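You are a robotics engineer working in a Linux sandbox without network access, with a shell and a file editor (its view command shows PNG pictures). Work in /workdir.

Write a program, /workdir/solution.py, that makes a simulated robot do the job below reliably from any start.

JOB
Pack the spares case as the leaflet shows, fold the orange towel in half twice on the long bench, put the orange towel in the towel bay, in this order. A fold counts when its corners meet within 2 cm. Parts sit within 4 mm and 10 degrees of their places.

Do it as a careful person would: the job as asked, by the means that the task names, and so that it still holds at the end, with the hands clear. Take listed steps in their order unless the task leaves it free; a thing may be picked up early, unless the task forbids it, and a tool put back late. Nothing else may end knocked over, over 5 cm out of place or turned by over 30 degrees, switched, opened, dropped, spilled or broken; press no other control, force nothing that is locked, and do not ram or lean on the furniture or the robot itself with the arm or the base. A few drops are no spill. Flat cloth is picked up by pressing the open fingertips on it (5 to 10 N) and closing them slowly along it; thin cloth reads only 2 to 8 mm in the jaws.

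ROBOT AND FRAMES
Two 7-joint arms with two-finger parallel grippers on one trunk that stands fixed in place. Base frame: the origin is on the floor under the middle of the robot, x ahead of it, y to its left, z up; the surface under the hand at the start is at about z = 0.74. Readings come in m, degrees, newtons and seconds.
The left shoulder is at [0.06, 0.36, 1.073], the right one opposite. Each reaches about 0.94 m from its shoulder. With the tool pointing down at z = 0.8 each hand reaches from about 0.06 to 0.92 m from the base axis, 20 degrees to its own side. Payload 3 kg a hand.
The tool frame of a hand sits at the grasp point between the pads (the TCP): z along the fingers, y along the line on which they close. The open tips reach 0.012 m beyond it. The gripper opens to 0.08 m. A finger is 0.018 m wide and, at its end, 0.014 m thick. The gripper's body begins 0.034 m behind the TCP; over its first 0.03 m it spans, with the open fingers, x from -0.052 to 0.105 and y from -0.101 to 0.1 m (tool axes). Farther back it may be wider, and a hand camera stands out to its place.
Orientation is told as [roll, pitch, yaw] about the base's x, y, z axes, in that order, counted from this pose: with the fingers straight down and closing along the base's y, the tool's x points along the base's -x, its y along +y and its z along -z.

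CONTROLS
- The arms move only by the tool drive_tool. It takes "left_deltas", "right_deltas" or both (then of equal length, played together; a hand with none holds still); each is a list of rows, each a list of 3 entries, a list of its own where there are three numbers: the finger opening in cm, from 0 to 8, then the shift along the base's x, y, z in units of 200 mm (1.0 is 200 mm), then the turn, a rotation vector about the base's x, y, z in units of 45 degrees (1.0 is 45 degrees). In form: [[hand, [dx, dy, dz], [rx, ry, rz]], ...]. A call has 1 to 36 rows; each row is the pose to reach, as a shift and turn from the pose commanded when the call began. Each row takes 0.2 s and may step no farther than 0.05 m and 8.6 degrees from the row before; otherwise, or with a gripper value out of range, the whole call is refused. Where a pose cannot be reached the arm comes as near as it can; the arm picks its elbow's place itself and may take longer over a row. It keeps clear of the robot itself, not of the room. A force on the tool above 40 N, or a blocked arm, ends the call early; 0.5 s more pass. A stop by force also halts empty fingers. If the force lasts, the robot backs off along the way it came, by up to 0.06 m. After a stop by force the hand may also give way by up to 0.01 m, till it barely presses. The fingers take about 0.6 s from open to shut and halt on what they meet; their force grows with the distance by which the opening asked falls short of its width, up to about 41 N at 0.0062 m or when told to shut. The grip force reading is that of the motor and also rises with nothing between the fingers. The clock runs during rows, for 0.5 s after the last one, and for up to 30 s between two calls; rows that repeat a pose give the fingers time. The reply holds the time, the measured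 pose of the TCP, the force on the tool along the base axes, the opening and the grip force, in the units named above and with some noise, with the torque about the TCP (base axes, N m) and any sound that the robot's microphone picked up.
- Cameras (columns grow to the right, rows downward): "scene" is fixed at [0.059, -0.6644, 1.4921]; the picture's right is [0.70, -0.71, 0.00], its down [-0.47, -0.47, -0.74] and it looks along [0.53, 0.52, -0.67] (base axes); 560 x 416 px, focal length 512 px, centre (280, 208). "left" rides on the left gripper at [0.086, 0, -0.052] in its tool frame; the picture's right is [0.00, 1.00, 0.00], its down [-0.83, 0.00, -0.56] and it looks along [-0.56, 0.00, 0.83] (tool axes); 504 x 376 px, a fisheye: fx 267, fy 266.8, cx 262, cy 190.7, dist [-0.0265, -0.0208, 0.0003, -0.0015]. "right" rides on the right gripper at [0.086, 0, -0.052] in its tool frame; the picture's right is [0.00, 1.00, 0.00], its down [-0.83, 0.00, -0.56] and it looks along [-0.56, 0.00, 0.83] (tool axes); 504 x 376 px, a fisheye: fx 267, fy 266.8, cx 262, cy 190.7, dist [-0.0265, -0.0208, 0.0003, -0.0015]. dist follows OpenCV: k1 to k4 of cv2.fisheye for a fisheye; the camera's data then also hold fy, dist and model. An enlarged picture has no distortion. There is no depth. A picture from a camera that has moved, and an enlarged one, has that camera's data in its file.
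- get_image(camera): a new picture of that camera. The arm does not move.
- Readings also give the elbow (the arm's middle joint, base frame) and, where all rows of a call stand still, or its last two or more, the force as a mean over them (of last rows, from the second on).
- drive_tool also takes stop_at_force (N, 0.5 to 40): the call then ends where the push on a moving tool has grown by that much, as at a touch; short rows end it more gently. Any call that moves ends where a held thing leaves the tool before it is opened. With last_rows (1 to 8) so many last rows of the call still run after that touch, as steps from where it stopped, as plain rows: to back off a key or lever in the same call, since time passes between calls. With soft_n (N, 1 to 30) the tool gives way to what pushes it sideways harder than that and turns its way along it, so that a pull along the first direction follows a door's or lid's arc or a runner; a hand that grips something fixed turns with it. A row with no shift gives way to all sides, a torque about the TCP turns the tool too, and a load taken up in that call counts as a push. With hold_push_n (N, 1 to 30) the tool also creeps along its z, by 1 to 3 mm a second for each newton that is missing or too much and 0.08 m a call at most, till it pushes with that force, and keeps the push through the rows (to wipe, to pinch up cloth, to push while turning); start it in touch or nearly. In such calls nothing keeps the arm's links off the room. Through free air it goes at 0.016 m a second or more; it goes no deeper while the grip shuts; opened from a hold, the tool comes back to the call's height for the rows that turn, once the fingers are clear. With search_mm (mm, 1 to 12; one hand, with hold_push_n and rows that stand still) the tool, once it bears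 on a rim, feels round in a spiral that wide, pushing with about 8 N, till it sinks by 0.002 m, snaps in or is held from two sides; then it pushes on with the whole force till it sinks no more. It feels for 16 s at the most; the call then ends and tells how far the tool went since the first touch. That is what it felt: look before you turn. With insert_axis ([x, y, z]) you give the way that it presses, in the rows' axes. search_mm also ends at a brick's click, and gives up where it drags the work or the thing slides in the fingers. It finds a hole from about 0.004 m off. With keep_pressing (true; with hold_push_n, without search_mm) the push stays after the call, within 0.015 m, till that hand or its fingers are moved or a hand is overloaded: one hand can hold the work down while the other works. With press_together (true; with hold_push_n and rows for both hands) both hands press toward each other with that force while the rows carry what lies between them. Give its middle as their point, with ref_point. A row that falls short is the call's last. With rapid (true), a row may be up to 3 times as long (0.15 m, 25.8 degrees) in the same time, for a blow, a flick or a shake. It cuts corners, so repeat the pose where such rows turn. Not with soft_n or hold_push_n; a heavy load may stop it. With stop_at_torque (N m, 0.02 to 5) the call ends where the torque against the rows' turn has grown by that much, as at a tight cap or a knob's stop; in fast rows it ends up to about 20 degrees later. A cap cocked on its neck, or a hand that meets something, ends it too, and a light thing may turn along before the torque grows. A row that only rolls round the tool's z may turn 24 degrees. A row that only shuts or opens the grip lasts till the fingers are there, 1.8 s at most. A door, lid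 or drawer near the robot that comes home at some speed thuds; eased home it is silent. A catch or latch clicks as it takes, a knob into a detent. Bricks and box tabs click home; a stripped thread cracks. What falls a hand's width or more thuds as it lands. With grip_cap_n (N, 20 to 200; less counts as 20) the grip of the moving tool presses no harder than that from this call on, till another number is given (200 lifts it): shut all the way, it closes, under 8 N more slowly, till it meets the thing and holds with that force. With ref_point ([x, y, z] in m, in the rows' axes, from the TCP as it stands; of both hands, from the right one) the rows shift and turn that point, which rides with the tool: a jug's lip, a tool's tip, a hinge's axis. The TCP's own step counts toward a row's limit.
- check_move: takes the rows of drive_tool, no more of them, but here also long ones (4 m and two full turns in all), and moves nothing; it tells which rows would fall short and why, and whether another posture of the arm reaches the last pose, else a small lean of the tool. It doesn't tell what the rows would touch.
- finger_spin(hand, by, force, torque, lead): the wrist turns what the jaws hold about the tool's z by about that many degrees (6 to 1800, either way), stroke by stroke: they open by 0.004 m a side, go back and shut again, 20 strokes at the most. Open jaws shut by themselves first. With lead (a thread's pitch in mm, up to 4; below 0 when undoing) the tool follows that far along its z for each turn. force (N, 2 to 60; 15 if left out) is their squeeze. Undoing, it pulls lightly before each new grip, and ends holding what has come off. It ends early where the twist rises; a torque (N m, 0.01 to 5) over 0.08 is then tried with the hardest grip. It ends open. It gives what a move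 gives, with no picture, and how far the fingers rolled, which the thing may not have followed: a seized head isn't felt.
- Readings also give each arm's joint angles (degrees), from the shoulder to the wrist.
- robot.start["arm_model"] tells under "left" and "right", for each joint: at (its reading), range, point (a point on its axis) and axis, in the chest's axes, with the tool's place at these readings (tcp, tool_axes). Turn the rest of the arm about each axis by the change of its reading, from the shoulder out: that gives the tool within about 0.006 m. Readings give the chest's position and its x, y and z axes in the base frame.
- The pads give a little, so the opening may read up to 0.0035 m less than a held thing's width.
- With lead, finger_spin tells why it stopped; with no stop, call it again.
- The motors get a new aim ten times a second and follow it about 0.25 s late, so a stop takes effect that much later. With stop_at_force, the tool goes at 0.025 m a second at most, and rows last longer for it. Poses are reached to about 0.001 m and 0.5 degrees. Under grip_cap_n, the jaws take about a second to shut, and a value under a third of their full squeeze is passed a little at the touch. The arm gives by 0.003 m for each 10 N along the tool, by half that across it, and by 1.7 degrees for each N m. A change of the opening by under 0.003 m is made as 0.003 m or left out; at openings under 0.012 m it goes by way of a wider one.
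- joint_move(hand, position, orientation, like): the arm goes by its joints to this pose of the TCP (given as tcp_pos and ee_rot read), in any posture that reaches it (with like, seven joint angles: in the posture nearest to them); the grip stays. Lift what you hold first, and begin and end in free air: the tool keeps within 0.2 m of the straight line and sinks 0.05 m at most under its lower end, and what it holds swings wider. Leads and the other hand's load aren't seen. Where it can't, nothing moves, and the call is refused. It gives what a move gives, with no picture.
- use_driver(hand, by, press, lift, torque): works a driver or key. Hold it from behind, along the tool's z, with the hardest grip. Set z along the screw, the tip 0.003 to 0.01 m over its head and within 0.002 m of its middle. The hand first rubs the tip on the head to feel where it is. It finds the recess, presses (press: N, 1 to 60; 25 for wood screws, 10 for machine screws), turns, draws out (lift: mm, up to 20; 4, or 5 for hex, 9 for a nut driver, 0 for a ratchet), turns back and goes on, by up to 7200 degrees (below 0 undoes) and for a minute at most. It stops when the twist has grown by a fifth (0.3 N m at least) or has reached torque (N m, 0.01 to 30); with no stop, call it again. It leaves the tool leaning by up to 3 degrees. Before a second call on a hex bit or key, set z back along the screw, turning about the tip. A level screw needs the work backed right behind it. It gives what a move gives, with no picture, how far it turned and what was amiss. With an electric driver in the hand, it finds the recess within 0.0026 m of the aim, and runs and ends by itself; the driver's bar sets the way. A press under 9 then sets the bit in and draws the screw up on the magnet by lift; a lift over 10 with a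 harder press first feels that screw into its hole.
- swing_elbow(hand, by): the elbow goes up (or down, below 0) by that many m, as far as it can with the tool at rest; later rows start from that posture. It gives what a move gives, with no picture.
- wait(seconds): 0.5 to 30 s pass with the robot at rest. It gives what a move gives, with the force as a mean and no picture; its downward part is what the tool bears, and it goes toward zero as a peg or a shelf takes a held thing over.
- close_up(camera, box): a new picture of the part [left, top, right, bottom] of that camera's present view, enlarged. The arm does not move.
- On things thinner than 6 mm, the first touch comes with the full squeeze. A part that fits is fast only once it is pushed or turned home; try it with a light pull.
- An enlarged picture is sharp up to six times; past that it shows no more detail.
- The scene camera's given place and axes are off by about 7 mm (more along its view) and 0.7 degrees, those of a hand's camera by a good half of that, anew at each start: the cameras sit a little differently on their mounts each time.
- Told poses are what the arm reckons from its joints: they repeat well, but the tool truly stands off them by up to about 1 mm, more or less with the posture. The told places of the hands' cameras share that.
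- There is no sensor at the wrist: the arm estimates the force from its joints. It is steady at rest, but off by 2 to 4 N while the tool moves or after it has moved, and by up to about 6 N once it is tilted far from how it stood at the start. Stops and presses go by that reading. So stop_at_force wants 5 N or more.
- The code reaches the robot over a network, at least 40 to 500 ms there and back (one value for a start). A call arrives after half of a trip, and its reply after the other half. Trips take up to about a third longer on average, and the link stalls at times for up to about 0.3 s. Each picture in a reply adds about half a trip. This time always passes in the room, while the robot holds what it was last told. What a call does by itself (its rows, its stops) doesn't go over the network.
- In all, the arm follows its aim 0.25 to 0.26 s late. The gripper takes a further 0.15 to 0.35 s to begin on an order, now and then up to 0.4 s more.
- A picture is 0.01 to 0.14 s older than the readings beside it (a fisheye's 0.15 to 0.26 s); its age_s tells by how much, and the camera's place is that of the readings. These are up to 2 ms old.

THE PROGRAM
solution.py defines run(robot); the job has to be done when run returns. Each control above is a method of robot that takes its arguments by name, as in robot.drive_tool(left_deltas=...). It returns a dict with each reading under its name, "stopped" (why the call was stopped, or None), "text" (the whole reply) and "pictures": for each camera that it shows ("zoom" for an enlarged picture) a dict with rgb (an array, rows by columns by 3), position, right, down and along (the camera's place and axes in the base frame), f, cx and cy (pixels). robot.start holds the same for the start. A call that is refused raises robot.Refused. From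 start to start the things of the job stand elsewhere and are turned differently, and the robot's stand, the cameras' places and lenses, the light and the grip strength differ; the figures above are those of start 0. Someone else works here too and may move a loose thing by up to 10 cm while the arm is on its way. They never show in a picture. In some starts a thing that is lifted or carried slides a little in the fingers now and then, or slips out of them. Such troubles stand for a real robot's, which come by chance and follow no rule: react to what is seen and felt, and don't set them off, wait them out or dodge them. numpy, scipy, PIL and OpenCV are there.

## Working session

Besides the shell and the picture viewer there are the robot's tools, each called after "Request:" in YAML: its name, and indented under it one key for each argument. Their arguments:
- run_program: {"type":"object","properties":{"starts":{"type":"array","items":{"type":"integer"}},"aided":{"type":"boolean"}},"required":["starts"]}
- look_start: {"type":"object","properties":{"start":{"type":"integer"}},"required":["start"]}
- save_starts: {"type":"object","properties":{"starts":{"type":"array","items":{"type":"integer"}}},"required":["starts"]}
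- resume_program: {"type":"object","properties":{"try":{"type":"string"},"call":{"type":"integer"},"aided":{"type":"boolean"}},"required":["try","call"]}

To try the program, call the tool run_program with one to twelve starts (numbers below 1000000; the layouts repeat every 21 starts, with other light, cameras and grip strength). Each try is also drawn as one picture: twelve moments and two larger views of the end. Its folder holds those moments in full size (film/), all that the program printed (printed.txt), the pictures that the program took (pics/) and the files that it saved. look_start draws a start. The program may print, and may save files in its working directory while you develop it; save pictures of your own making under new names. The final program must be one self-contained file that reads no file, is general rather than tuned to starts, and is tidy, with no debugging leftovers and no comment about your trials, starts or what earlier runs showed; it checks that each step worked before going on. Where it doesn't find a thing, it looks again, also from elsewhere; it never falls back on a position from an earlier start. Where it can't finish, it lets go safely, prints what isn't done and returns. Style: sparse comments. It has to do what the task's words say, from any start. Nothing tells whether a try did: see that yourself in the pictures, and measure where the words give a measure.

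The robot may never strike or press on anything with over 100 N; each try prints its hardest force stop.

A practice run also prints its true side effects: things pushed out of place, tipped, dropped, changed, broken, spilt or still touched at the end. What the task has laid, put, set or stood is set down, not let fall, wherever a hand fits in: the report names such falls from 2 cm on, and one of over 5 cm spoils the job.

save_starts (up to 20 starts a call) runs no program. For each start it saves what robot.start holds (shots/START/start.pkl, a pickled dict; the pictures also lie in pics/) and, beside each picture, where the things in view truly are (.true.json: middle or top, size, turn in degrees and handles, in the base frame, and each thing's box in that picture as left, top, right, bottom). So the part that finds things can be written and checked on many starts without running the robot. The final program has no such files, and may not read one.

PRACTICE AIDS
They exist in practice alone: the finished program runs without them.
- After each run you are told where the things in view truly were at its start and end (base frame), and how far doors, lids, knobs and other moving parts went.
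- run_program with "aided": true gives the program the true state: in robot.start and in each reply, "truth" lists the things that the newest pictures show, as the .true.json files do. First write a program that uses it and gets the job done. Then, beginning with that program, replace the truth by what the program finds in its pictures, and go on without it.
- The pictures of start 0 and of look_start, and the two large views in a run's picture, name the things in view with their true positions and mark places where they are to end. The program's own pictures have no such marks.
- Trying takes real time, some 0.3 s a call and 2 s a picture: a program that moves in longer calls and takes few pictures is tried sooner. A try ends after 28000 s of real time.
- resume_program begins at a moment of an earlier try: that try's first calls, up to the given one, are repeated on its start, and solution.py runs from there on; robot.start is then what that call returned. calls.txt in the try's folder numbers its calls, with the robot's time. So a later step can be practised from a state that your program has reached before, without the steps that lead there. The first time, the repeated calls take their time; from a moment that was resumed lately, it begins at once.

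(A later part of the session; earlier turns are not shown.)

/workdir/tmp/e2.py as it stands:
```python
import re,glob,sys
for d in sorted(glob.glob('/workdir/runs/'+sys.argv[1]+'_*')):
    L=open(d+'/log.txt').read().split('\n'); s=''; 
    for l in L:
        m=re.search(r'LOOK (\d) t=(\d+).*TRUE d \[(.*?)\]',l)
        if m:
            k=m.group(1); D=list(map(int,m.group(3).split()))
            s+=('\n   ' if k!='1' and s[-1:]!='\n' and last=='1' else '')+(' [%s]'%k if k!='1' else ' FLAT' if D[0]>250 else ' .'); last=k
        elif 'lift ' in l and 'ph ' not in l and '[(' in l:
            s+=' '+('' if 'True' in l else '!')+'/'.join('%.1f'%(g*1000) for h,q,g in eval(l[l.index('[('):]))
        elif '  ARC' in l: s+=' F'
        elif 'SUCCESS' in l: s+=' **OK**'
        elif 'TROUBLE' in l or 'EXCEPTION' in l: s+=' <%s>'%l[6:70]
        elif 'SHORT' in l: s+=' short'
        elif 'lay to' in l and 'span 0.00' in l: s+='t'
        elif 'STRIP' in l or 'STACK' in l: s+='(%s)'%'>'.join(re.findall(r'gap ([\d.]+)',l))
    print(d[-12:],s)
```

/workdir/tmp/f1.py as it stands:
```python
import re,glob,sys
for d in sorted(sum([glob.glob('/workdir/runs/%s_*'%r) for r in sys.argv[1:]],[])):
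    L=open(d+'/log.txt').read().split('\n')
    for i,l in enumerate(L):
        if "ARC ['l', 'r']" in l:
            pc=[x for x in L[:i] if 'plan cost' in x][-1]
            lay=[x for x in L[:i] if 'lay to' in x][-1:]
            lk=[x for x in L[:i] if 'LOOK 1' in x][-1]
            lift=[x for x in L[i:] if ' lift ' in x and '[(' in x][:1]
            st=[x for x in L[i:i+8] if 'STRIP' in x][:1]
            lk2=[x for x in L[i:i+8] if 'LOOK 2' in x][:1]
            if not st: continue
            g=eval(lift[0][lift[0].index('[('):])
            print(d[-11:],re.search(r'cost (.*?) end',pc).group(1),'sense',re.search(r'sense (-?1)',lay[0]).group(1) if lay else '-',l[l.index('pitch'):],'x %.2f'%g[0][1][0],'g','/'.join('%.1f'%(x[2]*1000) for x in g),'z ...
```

```bash
cd /workdir; python3 tmp/e2.py 107; python3 tmp/f1.py 107; head -1 runs/107_start61/log.txt; grep -h "40 N\|overload\|force on" runs/107_start{62,67,81}/drive.txt | cut -c1-420
```

```text
/107_start61  . 4.4t . 3.8/4.2 . 4.7/4.9 . 7.4/4.0 . 7.2/4.2t . 5.5t . 4.4/4.2 . 4.4/4.0 FLAT F 4.4/4.4
    [2](16.8) F 8.0 [4](17.6>19.0) 16.7 [4](10.0>12.4) **OK** [4](11.0>12.4) 4.2t . 3.2/4.0 FLAT F
/107_start62  . 5.8/4.7 . 8.6/4.7t . 4.7/4.3 . 6.8t . 8.6/5.0t . 5.0t . 4.7/5.8 . 4.7/4.7 FLAT 5.0/4.3 FLAT F 4.7/5.0
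    [2](13.9) F 8.3 [4](12.4>13.0) 17.3 [4](12.4>11.0) **OK** [4]
/107_start63  . 8.0t . 4.4/8.4t . 4.7t . 4.0/6.3 . !4.4/0.0 . 4.7/8.2 . 4.4/4.4 . 4.6/4.7 FLAT 4.6/4.7 FLAT 4.6/4.7
/107_start65  . 7.0t . 8.2/6.8 . 4.2/4.4 FLAT F 4.8/5.5
    [2](16.9) F 8.6 [4](16.6>17.7) 16.8 [4](13.3>14.3) **OK** [4](13.3>14.3) !10.0 !8.0 9.2t . 4.3/6.6 . 4.9/4.6 . 7.0t . 4.6t . 4.2t .
/107_start67  . 4.4t . 3.9/4.2 FLAT 3.9/4.2 FLAT 5.2/4.2 FLAT F 4.4/4.4
    [2](19.8) 4.2/4.4 FLAT 4.9/4.2 FLAT 4.4/4.4 FLAT 3.9/4.9 FLAT 4.2/3.9 FLAT F 4.4/7.3
    [2](16.4) F 8.1 [4]
/107_start68  . 6.0t . 4.4/8.7t . 7.4t . 4.1t . 4.4t . 3.9/3.9 . 7.1/4.4 . 6.7/3.9t . 3.2t . 4.4t . 4.6t . 2.5t
/107_start71  . 7.1/5.0 . 3.7/4.0 . 4.7/5.0 FLAT F 4.7/7.1
    [2](11.1) F 8.4 [4](16.1>17.5) 18.0 [4](11.6>13.9) **OK** [4](11.0>13.9) 4.7t . 5.6/4.7 . 4.3/4.3 FLAT F 4.7/4.7
    [2](14.5) F 7.4 [4](17.7>17.5) 16.7 [4](11.0>11.0) **OK** [4](11.0>11.0) !13.0
/107_start73  . !0.0 . 4.8/4.8 short short . 4.5/4.5 FLAT 3.5/3.4 FLAT 4.6/4.5 FLAT 2.9/3.4 FLAT 4.5/4.5 FLAT 4.6/4.6 FLAT 4.5/5.0 FLAT 4.2/5.1 FLAT 4.5/5.0 FLAT 4.3/4.6
/107_start75  . 8.4t . 4.0t . 6.2t . 5.0/4.7 . 4.0/7.1 . !3.1/0.0 . 4.3/8.1t . 2.2/3.4 . 4.3/3.4 . 3.7/4.3 . !4.0/0.3 . 4.3t
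/107_start77  . 6.1t . 8.5/4.4 shortt . 4.4/4.4 . 3.4/6.8 . !0.0/0.0 . !6.8/0.0 . 7.5t . 4.8t . 7.5/4.1 short . 8.2/4.1t . 6.5/4.1 . 7.8/4.8 .
/107_start78  . 4.1t . 5.3/4.3 FLAT 4.3/4.1 FLAT 8.3/4.3 . 4.3/4.1 FLAT 4.2/4.2 FLAT 4.6/4.1 FLAT 4.1/4.2 FLAT 3.8/5.0 FLAT 4.1/4.1 FLAT 4.2/4.1
/107_start81  . 4.7/4.1 . 4.3/4.0 . 5.6t . 2.7t . !2.0/2.0 . 4.5/7.0 . 4.1/6.7t . !0.0/4.0 . 5.6/4.0 . 4.1/4.1 . 4.5/4.1 .
107_start61 1.04 way 2 sense -1 pitch 0 roll 33 x 0.43 g 4.4/4.4 z0 [ 5 15  3  7] gap 16.8 [[-2, 4], [9, 6]] [14  8  3  7]
107_start62 1.01 way 3 sense -1 pitch -22 roll 33 x 0.42 g 4.7/5.0 z0 [3 7 6 6] gap 13.9 [[0, -2], [13, 6]] [15 10  5  5]
107_start65 0.88 way -169 sense 1 pitch 0 roll 33 x 0.66 g 4.8/5.5 z0 [3 6 5 6] gap 16.9 [[-3, 15], [9, 4]] [ 3  3 13  4]
107_start67 1.08 way -10 sense -1 pitch -11 roll 25 x 0.52 g 4.4/4.4 z0 [3 8 3 5] gap 19.8 [[18, -4], [19, 20]] [12  8  3 10]
107_start67 1.08 way -10 sense -1 pitch -11 roll 25 x 0.52 g 4.4/7.3 z0 [5 3 3 5] gap 16.4 [[4, -4], [11, 7]] [ 4 17  8  3]
107_start71 1.04 way -169 sense 1 pitch 0 roll 33 x 0.67 g 4.7/7.1 z0 [3 3 3 7] gap 11.1 [[6, 1], [14, 1]] [ 3  3 19 10]
107_start71 0.83 way -170 sense -1 pitch 0 roll 33 x 0.65 g 4.7/4.7 z0 [4 3 3 3] gap 14.5 [[7, -4], [10, 0]] [ 5  3 12 11]
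[0] /workdir/runs/107_start61
37 70.9 180 [('l', 6, [0.6028, -0.1267, 0.768], [-0.3, -8.4, -64.8], [-0.6, -0.5, 3.9], 0.04, 0.1, [29.4, 54.0, 14.1, 86.2, -13.0, 33.9, -17.4])] {'stop_at_force': 6} stopped in row 5 (left hand): the force on the tool changed by as much as was asked; the commanded pose now lies on the row's line, as far along as the tool got 
38 74.8 191 [('r', 6, [0.6629, -0.2444, 0.7574], [-0.1, -7.8, 106.5], [-0.2, -0.7, 1.4], 0.04, 0.5, [-4.8, 41.9, 14.4, 109.8, -3.8, 30.5, -97.1])] {'stop_at_force': 6} stopped in row 6 (right hand): the force on the tool changed by as much as was asked; the commanded pose now lies on the row's line, as far along as the tool got 
54 115.2 284 [('l', 4, [0.6665, -0.0867, 0.7701], [0.1, -7.9, -86.6], [-0.1, -0.3, 2.4], 0.0396, 0.2, [24.3, 59.2, 14.9, 75.2, -9.4, 42.2, -48.3])] {'stop_at_force': 6} stopped in row 3 (left hand): the force on the tool changed by as much as was asked; the commanded pose now lies on the row's line, as far along as the tool got 
55 118.0 290 [('r', 5, [0.6769, -0.2296, 0.7573], [0.2, -8.1, 89.2], [0.0, -0.8, 1.5], 0.04, 0.1, [-11.9, 45.5, 22.7, 107.2, -16.0, 30.0, -71.0])] {'stop_at_force': 6} stopped in row 5 (right hand): the force on the tool changed by as much as was asked; the commanded pose now lies on the row's line, as far along as the tool got 
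74 178.3 403 [('l', 5, [0.5229, -0.159, 0.7694], [0.7, 0.1, -103.8], [0.6, 0.4, 4.2], 0.04, 0.0, [33.5, 51.5, 17.4, 89.4, -21.2, 41.9, -43.3])] {'stop_at_force': 6} stopped in row 4 (left hand): the force on the tool changed by as much as was asked; the commanded pose now lies on the row's line, as far along as the tool got 
75 181.2 409 [('r', 5, [0.4726, -0.3159, 0.7579], [-0.4, -8.2, 100.3], [0.8, -0.3, 2.0], 0.04, 0.4, [-5.5, 22.5, 11.8, 149.2, 22.6, 9.7, -117.1])] {'stop_at_force': 6} stopped in row 5 (right hand): the force on the tool changed by as much as was asked; the commanded pose now lies on the row's line, as far along as the tool got 
91 233.3 529 [('l', 5, [0.4496, -0.2696, 0.7595], [0.1, 0.2, -114.1], [0.3, 0.8, 2.1], 0.0414, 0.0, [43.4, 61.7, 20.9, 72.5, -24.5, 50.2, -44.2])] {'stop_at_force': 6} stopped in row 5 (left hand): the force on the tool changed by as much as was asked; the commanded pose now lies on the row's line, as far along as the tool got 
107 279.2 606 [('l', 5, [0.5349, -0.0552, 0.7587], [0.1, -0.3, -63.9], [0.8, 0.7, 2.6], 0.04, 0.1, [21.0, 44.9, 20.3, 105.8, -26.2, 33.7, -6.1])] {'stop_at_force': 6} stopped in row 5 (left hand): the force on the tool changed by as much as was asked; the commanded pose now lies on the row's line, as far along as the tool got 
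108 282.2 613 [('r', 5, [0.6237, -0.2332, 0.7571], [-0.1, 0.1, 111.1], [-0.6, -0.2, 1.6], 0.04, 0.2, [-8.5, 38.9, 19.4, 117.7, -27.0, 27.5, -80.0])] {'stop_at_force': 6} stopped in row 5 (right hand): the force on the tool changed by as much as was asked; the commanded pose now lies on the row's line, as far along as the tool got 
127 339.1 717 [('l', 4, [0.5901, -0.0348, 0.7592], [0.1, 0.1, -81.5], [-0.4, 0.6, 1.9], 0.0414, 0.0, [17.4, 48.9, 20.8, 97.8, -26.0, 38.1, -29.1])] {'stop_at_force': 6} stopped in row 4 (left hand): the force on the tool changed by as much as was asked; the commanded pose now lies on the row's line, as far along as the tool got 
142 378.2 785 [('l', 5, [0.5263, -0.1252, 0.7605], [0.3, -8.0, -115.4], [0.4, -0.3, 3.2], 0.04, 0.3, [36.1, 47.4, 9.7, 98.2, 0.8, 32.2, -73.5])] {'stop_at_force': 6} stopped in row 5 (left hand): the force on the tool changed by as much as was asked; the commanded pose now lies on the row's line, as far along as the tool got 
143 380.8 791 [('r', 5, [0.4879, -0.2713, 0.7616], [-0.1, -15.1, 74.5], [0.2, 0.4, 2.9], 0.04, 0.1, [-19.2, 26.7, 29.5, 148.3, 29.1, 2.4, -96.5])] {'stop_at_force': 6} stopped in row 5 (right hand): the force on the tool changed by as much as was asked; the commanded pose now lies on the row's line, as far along as the tool got 
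160 426.6 884 [('l', 3, [0.6431, -0.1021, 0.7575], [0.1, -0.1, -86.7], [-0.8, 1.2, 2.8], 0.04, 0.0, [34.2, 60.2, 5.9, 71.9, -6.9, 48.1, -45.0])] {'stop_at_force': 6} stopped in row 3 (left hand): the force on the tool changed by as much as was asked; the commanded pose now lies on the row's line, as far along as the tool got 
161 428.6 888 [('r', 3, [0.6466, -0.3361, 0.7567], [0.0, 0.2, 90.1], [0.3, 0.0, 1.0], 0.04, 0.4, [-17.9, 39.8, 18.8, 115.7, -26.0, 28.5, -70.1])] {'stop_at_force': 6} stopped in row 3 (right hand): the force on the tool changed by as much as was asked; the commanded pose now lies on the row's line, as far along as the tool got 
177 473.7 981 [('l', 3, [0.488, -0.0198, 0.7576], [0.0, -0.2, -91.6], [-0.4, 1.6, 2.5], 0.0396, 0.1, [35.8, 35.9, 5.1, 120.1, -7.0, 24.1, -45.3])] {'stop_at_force': 6} stopped in row 3 (left hand): the force on the tool changed by as much as was asked; the commanded pose now lies on the row's line, as far along as the tool got 
178 475.8 985 [('r', 3, [0.4802, -0.2469, 0.7571], [-0.1, 7.9, 91.3], [-0.7, -0.1, 0.8], 0.04, 0.1, [-16.9, 27.7, 26.4, 141.1, -55.5, 24.3, -31.4])] {'stop_at_force': 6} stopped in row 3 (right hand): the force on the tool changed by as much as was asked; the commanded pose now lies on the row's line, as far along as the tool got 
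212 556.0 1128 [('r', 18, [0.6133, -0.2968, 0.7578], [11.8, 0.0, 2.4], [0.3, 1.5, 2.0], 0.0184, 2.1, [-35.4, 43.4, 36.2, 122.1, -29.5, 25.6, 17.9])] {'hold_push_n': 12} stopped in row 14 (right hand): the force on the tool passed its limit at 40 N (the readings are from after the stop); the commanded pose is now the measured one 
213 557.8 1134 [('r', 8, [0.6132, -0.2909, 0.7594], [18.5, 0.1, 2.6], [0.3, 1.1, 2.0], 0.0104, 20.2, [-41.6, 47.0, 41.5, 122.0, -25.7, 25.8, 11.9])] {'hold_push_n': 12} stopped in row 7 (right hand): the force on the tool passed its limit at 40 N (the readings are from after the stop); the commanded pose is now the measured one 
235 600.7 1203 [('r', 5, [0.6261, -0.1331, 0.7683], [0.1, 0.1, -177.5], [0.9, 0.1, 3.4], 0.0799, 0.0, [-23.1, 53.6, 46.8, 108.0, -56.4, 45.0, -126.7])] {'stop_at_force': 6} stopped in row 4 (right hand): the force on the tool changed by as much as was asked; the commanded pose now lies on the row's line, as far along as the tool got 
36 76.2 184 [('l', 5, [0.676, -0.0273, 0.7636], [0.0, 0.0, 172.2], [2.1, 0.2, 4.3], 0.0416, 0.0, [25.9, 56.4, 8.1, 78.4, -9.4, 45.8, -150.9])] {'stop_at_force': 6} stopped in row 5 (left hand): the force on the tool changed by as much as was asked; the commanded pose now lies on the row's line, as far along as the tool got 
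54 126.6 274 [('l', 3, [0.5537, 0.1721, 0.7566], [0.3, 0.2, -111.9], [0.7, -0.8, 2.2], 0.0395, 0.1, [-6.0, 34.9, 22.8, 127.4, -34.6, 23.2, -66.6])] {'stop_at_force': 6} stopped in row 3 (left hand): the force on the tool changed by as much as was asked; the commanded pose now lies on the row's line, as far along as the tool got 
55 128.6 279 [('r', 3, [0.474, -0.0353, 0.7571], [-0.3, 0.1, 73.1], [-0.9, 0.2, 2.7], 0.04, 0.0, [11.0, 34.8, 23.1, 127.7, -35.0, 23.5, -10.1])] {'stop_at_force': 6} stopped in row 3 (right hand): the force on the tool changed by as much as was asked; the commanded pose now lies on the row's line, as far along as the tool got 
72 170.9 358 [('l', 3, [0.7388, 0.1494, 0.7571], [0.1, -0.3, -97.9], [2.2, -0.2, 2.7], 0.0395, 0.0, [-6.2, 59.3, 29.5, 82.5, -34.7, 47.4, -62.8])] {'stop_at_force': 6} stopped in row 3 (left hand): the force on the tool changed by as much as was asked; the commanded pose now lies on the row's line, as far along as the tool got 
73 173.0 362 [('r', 3, [0.6991, -0.0849, 0.7568], [-0.2, 0.1, 79.1], [-0.6, -0.2, 2.5], 0.04, 0.0, [3.0, 55.1, 24.2, 87.6, -29.6, 43.6, -39.4])] {'stop_at_force': 6} stopped in row 3 (right hand): the force on the tool changed by as much as was asked; the commanded pose now lies on the row's line, as far along as the tool got 
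89 218.1 455 [('l', 3, [0.5344, 0.1867, 0.7569], [0.1, 0.1, -104.8], [1.9, -0.9, 3.1], 0.0398, 0.1, [-6.0, 32.4, 21.4, 132.0, -34.0, 20.6, -60.3])] {'stop_at_force': 6} stopped in row 3 (left hand): the force on the tool changed by as much as was asked; the commanded pose now lies on the row's line, as far along as the tool got 
90 220.2 461 [('r', 3, [0.4939, -0.048, 0.7566], [-0.1, 0.0, 82.5], [-1.4, -1.2, 1.8], 0.0398, 0.0, [11.3, 35.0, 20.9, 126.4, -31.1, 23.5, -24.9])] {'stop_at_force': 6} stopped in row 3 (right hand): the force on the tool changed by as much as was asked; the commanded pose now lies on the row's line, as far along as the tool got 
125 312.9 628 [('l', 3, [0.7255, 0.1571, 0.7615], [0.1, 8.1, -101.5], [2.0, 0.3, 2.7], 0.0307, 0.4, [6.8, 52.6, 13.8, 86.9, -27.4, 45.1, -66.1])] {'stop_at_force': 6} stopped in row 3 (left hand): the force on the tool changed by as much as was asked; the commanded pose now lies on the row's line, as far along as the tool got 
126 315.0 634 [('r', 4, [0.7007, -0.0667, 0.7604], [0.1, -0.1, 78.7], [0.2, -1.7, 3.0], 0.04, 0.0, [10.5, 54.2, 16.9, 85.6, -20.0, 43.2, -43.2])] {'stop_at_force': 6} stopped in row 4 (right hand): the force on the tool changed by as much as was asked; the commanded pose now lies on the row's line, as far along as the tool got 
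143 363.0 749 [('l', 3, [0.7513, 0.147, 0.7571], [-0.1, -0.1, -98.4], [1.0, 0.3, 2.2], 0.0395, 0.1, [4.6, 57.7, 16.1, 79.0, -18.8, 46.0, -71.6])] {'stop_at_force': 6} stopped in row 3 (left hand): the force on the tool changed by as much as was asked; the commanded pose now lies on the row's line, as far along as the tool got 
144 365.1 754 [('r', 3, [0.7041, -0.0861, 0.7569], [0.0, 0.2, 81.3], [-0.1, -0.4, 1.5], 0.04, 0.1, [10.8, 53.5, 14.5, 86.8, -17.7, 42.1, -48.4])] {'stop_at_force': 6} stopped in row 3 (right hand): the force on the tool changed by as much as was asked; the commanded pose now lies on the row's line, as far along as the tool got 
160 413.3 853 [('l', 3, [0.5325, 0.1789, 0.757], [0.2, -0.1, -105.9], [0.9, 0.0, 1.0], 0.04, 0.2, [10.8, 29.9, 8.1, 133.5, -13.5, 17.1, -75.2])] {'stop_at_force': 6} stopped in row 3 (left hand): the force on the tool changed by as much as was asked; the commanded pose now lies on the row's line, as far along as the tool got 
161 415.4 858 [('r', 3, [0.4917, -0.0473, 0.7566], [0.2, 0.1, 80.5], [-1.5, -0.5, 3.6], 0.04, 0.2, [20.9, 33.1, 12.7, 127.4, -19.0, 21.4, -31.1])] {'stop_at_force': 6} stopped in row 3 (right hand): the force on the tool changed by as much as was asked; the commanded pose now lies on the row's line, as far along as the tool got 
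178 459.9 953 [('l', 3, [0.7406, 0.1438, 0.7568], [0.1, -0.1, -100.8], [0.8, 0.4, 1.8], 0.0403, 0.2, [7.6, 55.4, 12.4, 82.6, -14.7, 43.5, -75.4])] {'stop_at_force': 6} stopped in row 3 (left hand): the force on the tool changed by as much as was asked; the commanded pose now lies on the row's line, as far along as the tool got 
179 461.9 956 [('r', 3, [0.6832, -0.0883, 0.7569], [0.0, -0.1, 75.0], [0.2, -0.6, 2.1], 0.04, 0.0, [12.7, 50.0, 12.1, 93.1, -14.8, 38.4, -42.8])] {'stop_at_force': 6} stopped in row 3 (right hand): the force on the tool changed by as much as was asked; the commanded pose now lies on the row's line, as far along as the tool got 
195 507.6 1036 [('l', 3, [0.5239, 0.177, 0.7568], [0.1, 0.0, -102.2], [1.3, 0.2, 2.3], 0.0395, 0.1, [13.4, 29.2, 6.4, 134.8, -10.9, 16.4, -72.7])] {'stop_at_force': 6} stopped in row 3 (left hand): the force on the tool changed by as much as was asked; the commanded pose now lies on the row's line, as far along as the tool got 
196 509.7 1041 [('r', 3, [0.493, -0.0569, 0.7584], [0.0, 15.9, 87.4], [-1.0, 0.3, 1.3], 0.04, 0.0, [23.9, 34.8, 12.8, 120.2, -31.5, 40.3, -25.6])] {'stop_at_force': 6} stopped in row 3 (right hand): the force on the tool changed by as much as was asked; the commanded pose now lies on the row's line, as far along as the tool got 
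213 555.5 1128 [('l', 16, [0.5204, 0.1688, 0.7561], [3.6, -10.8, -101.0], [1.3, 0.0, 2.3], 0.0239, 0.2, [12.3, 29.4, 11.0, 136.7, 27.3, 9.9, -105.9]), ('r', 16, [0.4845, -0.0266, 0.7572], [-3.9, -21.9, 81.1], [-0.1, -1.5, 2.4], 0.0252, 0.8, [10.5, 37.4, 29.4, 133.9, 34.1, -6.5, -83.0])] {'hold_push_n': 8} stopped in row 11 (left hand): the force on the tool passed its limit at 40 N (the readings are from after the st
36 75.5 183 [('l', 5, [0.6289, -0.0412, 0.7724], [-0.1, -8.3, -64.8], [0.2, -1.1, 4.9], 0.04, 0.4, [31.1, 47.5, 4.0, 96.1, 2.9, 29.5, -33.6])] {'stop_at_force': 6} stopped in row 4 (left hand): the force on the tool changed by as much as was asked; the commanded pose now lies on the row's line, as far along as the tool got 
37 78.8 194 [('r', 5, [0.6881, -0.164, 0.758], [0.2, -7.8, 109.1], [-0.5, 1.9, 2.9], 0.04, 0.1, [1.7, 47.5, 15.5, 98.9, -6.3, 35.9, -91.6])] {'stop_at_force': 6} stopped in row 5 (right hand): the force on the tool changed by as much as was asked; the commanded pose now lies on the row's line, as far along as the tool got 
53 123.4 288 [('l', 3, [0.5996, 0.0226, 0.7572], [0.2, -0.1, -107.7], [-0.9, -1.9, 3.6], 0.0398, 0.0, [28.3, 43.2, 3.7, 105.2, -4.7, 31.6, -72.6])] {'stop_at_force': 6} stopped in row 3 (left hand): the force on the tool changed by as much as was asked; the commanded pose now lies on the row's line, as far along as the tool got 
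54 125.5 292 [('r', 3, [0.436, -0.1457, 0.7577], [-0.1, 8.2, 93.2], [0.4, 0.9, 2.5], 0.04, 0.0, [8.1, 25.4, 17.5, 142.1, -43.5, 22.2, -27.4])] {'stop_at_force': 6} stopped in row 3 (right hand): the force on the tool changed by as much as was asked; the commanded pose now lies on the row's line, as far along as the tool got 
70 176.8 379 [('l', 5, [0.4329, -0.191, 0.7569], [0.0, 0.1, -124.0], [-0.1, 0.9, 2.6], 0.0416, 0.2, [44.8, 47.9, 12.0, 97.2, -15.1, 36.6, -58.9])] {'stop_at_force': 6} stopped in row 5 (left hand): the force on the tool changed by as much as was asked; the commanded pose now lies on the row's line, as far along as the tool got 
85 227.2 475 [('l', 4, [0.4276, -0.2102, 0.7596], [-0.2, -0.1, -115.0], [0.1, -1.0, 4.5], 0.0425, 0.1, [58.5, 48.5, -1.5, 93.9, 2.1, 37.7, -59.2])] {'stop_at_force': 6} stopped in row 4 (left hand): the force on the tool changed by as much as was asked; the commanded pose now lies on the row's line, as far along as the tool got 
101 273.9 550 [('l', 4, [0.607, -0.0637, 0.7646], [-0.1, -0.3, -138.5], [-1.0, -0.7, 3.8], 0.0396, 0.0, [26.9, 50.9, 12.5, 89.9, -14.5, 40.9, -92.6])] {'stop_at_force': 6} stopped in row 4 (left hand): the force on the tool changed by as much as was asked; the commanded pose now lies on the row's line, as far along as the tool got 
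102 276.6 558 [('r', 4, [0.4273, -0.2044, 0.7595], [0.2, 7.9, 34.9], [-0.2, 0.8, 4.5], 0.0398, 0.1, [-5.9, 23.4, 23.1, 147.2, -31.8, 21.8, 11.8])] {'stop_at_force': 6} stopped in row 4 (right hand): the force on the tool changed by as much as was asked; the commanded pose now lies on the row's line, as far along as the tool got 
117 315.5 620 [('l', 4, [0.5903, -0.1103, 0.7619], [-0.1, -7.7, -149.3], [0.1, -1.5, 3.4], 0.04, 0.1, [30.5, 55.1, 12.3, 81.8, -4.0, 46.8, -108.6])] {'stop_at_force': 6} stopped in row 4 (left hand): the force on the tool changed by as much as was asked; the commanded pose now lies on the row's line, as far along as the tool got 
118 318.0 626 [('r', 4, [0.4252, -0.2072, 0.7577], [0.0, -8.4, 30.5], [-0.2, -0.4, 4.2], 0.0398, 0.0, [19.0, 23.8, -7.8, 152.6, -54.1, -7.1, 36.0])] {'stop_at_force': 6} stopped in row 4 (right hand): the force on the tool changed by as much as was asked; the commanded pose now lies on the row's line, as far along as the tool got 
134 366.8 726 [('l', 4, [0.6459, 0.032, 0.7604], [-0.1, 0.1, -102.0], [1.2, -0.8, 5.1], 0.0396, 0.1, [25.2, 47.5, 4.4, 95.9, -5.5, 37.0, -69.5])] {'stop_at_force': 6} stopped in row 4 (left hand): the force on the tool changed by as much as was asked; the commanded pose now lies on the row's line, as far along as the tool got 
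135 369.6 737 [('r', 4, [0.6454, -0.166, 0.7579], [-0.2, 0.1, 95.8], [0.6, 1.7, 2.4], 0.0398, 0.2, [-7.9, 45.1, 26.0, 108.4, -33.9, 34.1, -55.7])] {'stop_at_force': 6} stopped in row 4 (right hand): the force on the tool changed by as much as was asked; the commanded pose now lies on the row's line, as far along as the tool got 
139 386.7 795 [('l', 2, [0.35, 0.0351, 1.0306], [0.1, -0.2, -90.0], [0.2, -5.7, 0.5], 0.0041, 38.2, [33.5, -17.1, 14.4, 143.1, 5.3, 53.4, -45.8]), ('r', 2, [0.3508, -0.1766, 1.0307], [7.6, 4.4, 90.2], [2.1, 5.7, 0.6], 0.0065, 18.2, [-7.7, -35.8, 37.8, 150.8, 21.3, 69.6, -76.5])] {'stop_at_force': 9} stopped in row 2 (left hand): the force on the tool changed by as much as was asked; the commanded pose now lies on the
156 437.2 894 [('l', 3, [0.4929, -0.028, 0.7616], [0.2, -0.3, -104.6], [-0.5, -3.0, 3.6], 0.04, 0.2, [17.7, 39.4, 22.3, 117.1, -29.6, 28.7, -42.8])] {'stop_at_force': 6} stopped in row 3 (left hand): the force on the tool changed by as much as was asked; the commanded pose now lies on the row's line, as far along as the tool got 
157 439.4 899 [('r', 3, [0.4524, -0.2456, 0.7573], [-0.2, 8.0, 92.8], [1.6, 0.8, 4.7], 0.04, 0.1, [-30.8, 30.1, 39.2, 144.1, -67.8, 28.8, -23.3])] {'stop_at_force': 6} stopped in row 3 (right hand): the force on the tool changed by as much as was asked; the commanded pose now lies on the row's line, as far along as the tool got 
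173 480.8 966 [('l', 4, [0.5829, 0.0132, 0.7575], [0.0, 8.1, -77.1], [-0.8, 1.1, 3.1], 0.0518, 0.1, [12.6, 47.4, 23.7, 100.5, -33.4, 45.6, -21.1])] {'stop_at_force': 6} stopped in row 4 (left hand): the force on the tool changed by as much as was asked; the commanded pose now lies on the row's line, as far along as the tool got 
174 483.3 971 [('r', 4, [0.6335, -0.2092, 0.7578], [0.2, 0.2, 101.0], [-0.4, 0.4, 2.9], 0.0518, 0.0, [-6.0, 40.5, 19.5, 114.2, -26.3, 29.8, -68.6])] {'stop_at_force': 6} stopped in row 4 (right hand): the force on the tool changed by as much as was asked; the commanded pose now lies on the row's line, as far along as the tool got 
178 503.8 1044 [('l', 14, [0.453, 0.0491, 0.9079], [1.1, 0.2, -91.7], [-4.1, -0.6, 5.1], 0.0056, 25.7, [-3.7, 9.1, 41.5, 137.3, -11.8, 35.6, -44.6]), ('r', 14, [0.4562, -0.1638, 0.9064], [0.5, 1.0, 90.9], [-1.1, 0.7, 1.1], 0.004, 37.8, [-17.3, -1.3, 44.0, 147.7, 0.4, 34.2, -64.6])] {} stopped in row 7 (right hand): the force on the tool passed its limit at 40 N (the readings are from after the stop); the commanded po
179 505.4 1060 [('l', 7, [0.5271, 0.0471, 0.8555], [0.6, 0.3, -91.9], [0.4, 0.0, 0.3], 0.0056, 24.8, [0.7, 25.6, 32.7, 124.3, -24.6, 35.8, -41.0]), ('r', 7, [0.5259, -0.1606, 0.851], [0.3, 0.9, 91.5], [-3.5, 1.2, -1.1], 0.004, 38.4, [-14.1, 19.2, 35.5, 135.1, -22.8, 31.8, -51.9])] {} stopped in row 4 (right hand): the force on the tool passed its limit at 40 N (the readings are from after the stop); the commanded pos
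192 536.1 1115 [('l', 4, [0.3866, 0.0491, 0.7575], [0.3, -8.0, -88.8], [-0.3, -0.1, 3.6], 0.0403, 0.1, [22.3, 26.7, 15.4, 146.6, -15.0, 2.5, -38.0])] {'stop_at_force': 6} stopped in row 4 (left hand): the force on the tool changed by as much as was asked; the commanded pose now lies on the row's line, as far along as the tool got 
193 538.5 1119 [('r', 4, [0.4038, -0.123, 0.7583], [0.0, -14.9, 95.4], [-0.1, 0.6, 2.1], 0.04, 0.0, [-4.7, 27.8, 31.7, 153.0, 1.3, -1.8, -73.4])] {'stop_at_force': 6} stopped in row 4 (right hand): the force on the tool changed by as much as was asked; the commanded pose now lies on the row's line, as far along as the tool got 
210 588.7 1208 [('l', 3, [0.6465, 0.0163, 0.7573], [-0.2, 0.2, -87.7], [1.0, -0.8, 1.9], 0.0401, 0.1, [14.5, 51.1, 17.9, 92.5, -21.9, 40.1, -44.6])] {'stop_at_force': 6} stopped in row 3 (left hand): the force on the tool changed by as much as was asked; the commanded pose now lies on the row's line, as far along as the tool got 
211 590.8 1213 [('r', 3, [0.6328, -0.2209, 0.7574], [0.2, 0.0, 82.6], [0.2, 0.6, 3.5], 0.04, 0.1, [-9.8, 40.9, 22.0, 114.7, -29.3, 30.0, -49.4])] {'stop_at_force': 6} stopped in row 3 (right hand): the force on the tool changed by as much as was asked; the commanded pose now lies on the row's line, as far along as the tool got 
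227 637.0 1297 [('l', 3, [0.6656, 0.0483, 0.7571], [0.1, -0.1, -90.1], [0.3, -0.7, 4.5], 0.0401, 0.0, [12.2, 51.0, 16.8, 92.5, -20.6, 39.5, -50.9])] {'stop_at_force': 6} stopped in row 3 (left hand): the force on the tool changed by as much as was asked; the commanded pose now lies on the row's line, as far along as the tool got 
228 639.2 1302 [('r', 3, [0.6631, -0.1857, 0.7574], [0.0, 0.0, 84.2], [1.6, 2.1, 2.1], 0.04, 0.0, [-18.0, 50.6, 35.4, 104.5, -44.3, 39.8, -41.1])] {'stop_at_force': 6} stopped in row 3 (right hand): the force on the tool changed by as much as was asked; the commanded pose now lies on the row's line, as far along as the tool got 
```

```bash
cd /workdir; grep 'LOOK\|plan cost\|lay to\|HOME' runs/107_start73/log.txt | cut -c1-260 | head -50
```

```text
[26] HOME (array([ 0.504, -0.136,  0.74 ]), np.float64(100.06383056941246))
[33] LOOK 1 t=63 [ 0.623 -0.106] sides [186 207 228 184] stray 57 TRUE d [101 120 152 172 240 248] z [ 3 17  3 36]
[46] LOOK 1 t=97 [ 0.627 -0.098] sides [192 237 230 197] stray 87 TRUE d [102 156 169 196 259 264] z [ 3 17  3  3]
[53]   lay to [ 0.542 -0.135] 112 sense 1 span 0.24
[65] LOOK 1 t=153 [ 0.548 -0.132] sides [238 281 266 249] stray 36 TRUE d [229 246 264 278 350 367] z [3 3 8 5]
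[71]   lay to [ 0.513 -0.128] 100 sense -1 span 0.24
[82] LOOK 1 t=205 [ 0.511 -0.128] sides [274 276 278 276] stray 21 TRUE d [272 273 275 278 388 390] z [3 4 6 6]
[88]   lay to [ 0.542 -0.135] 112 sense 1 span 0.24
[99] LOOK 1 t=254 [ 0.542 -0.14 ] sides [278 276 276 279] stray 4 TRUE d [273 276 277 279 388 393] z [3 6 3 5]
[99]   plan cost 1.11 way 24 end 115
[106]   lay to [ 0.513 -0.128] 100 sense -1 span 0.24
[117] LOOK 1 t=302 [ 0.51  -0.128] sides [278 280 277 277] stray 21 TRUE d [275 275 276 278 388 392] z [3 6 3 5]
[123]   lay to [ 0.542 -0.135] 112 sense 1 span 0.24
[134] LOOK 1 t=348 [ 0.542 -0.139] sides [278 276 279 281] stray 6 TRUE d [275 275 276 279 387 394] z [3 7 3 5]
[134]   plan cost 1.15 way 24 end 116
[140]   lay to [ 0.513 -0.128] 100 sense -1 span 0.24
[151] LOOK 1 t=398 [ 0.509 -0.127] sides [280 278 278 276] stray 22 TRUE d [276 276 277 278 389 394] z [3 5 3 5]
[158]   lay to [ 0.542 -0.135] 112 sense 1 span 0.24
[169] LOOK 1 t=448 [ 0.547 -0.137] sides [278 279 278 274] stray 5 TRUE d [274 275 276 280 390 391] z [3 7 3 5]
[169]   plan cost 1.16 way 22 end 112
[175]   lay to [ 0.513 -0.128] 100 sense -1 span 0.24
[186] LOOK 1 t=492 [ 0.508 -0.127] sides [281 280 277 276] stray 21 TRUE d [275 277 277 280 391 393] z [3 6 3 3]
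[193]   lay to [ 0.542 -0.135] 112 sense 1 span 0.24
[204] LOOK 1 t=545 [ 0.547 -0.134] sides [275 280 276 272] stray 5 TRUE d [268 274 274 278 385 389] z [3 6 3 3]
[204]   plan cost 1.20 way 21 end 113
[210]   lay to [ 0.513 -0.128] 100 sense -1 span 0.24
[221] LOOK 1 t=592 [ 0.51  -0.127] sides [280 280 276 276] stray 21 TRUE d [274 275 278 279 389 393] z [3 6 3 4]
[227]   lay to [ 0.542 -0.135] 112 sense 1 span 0.24
```

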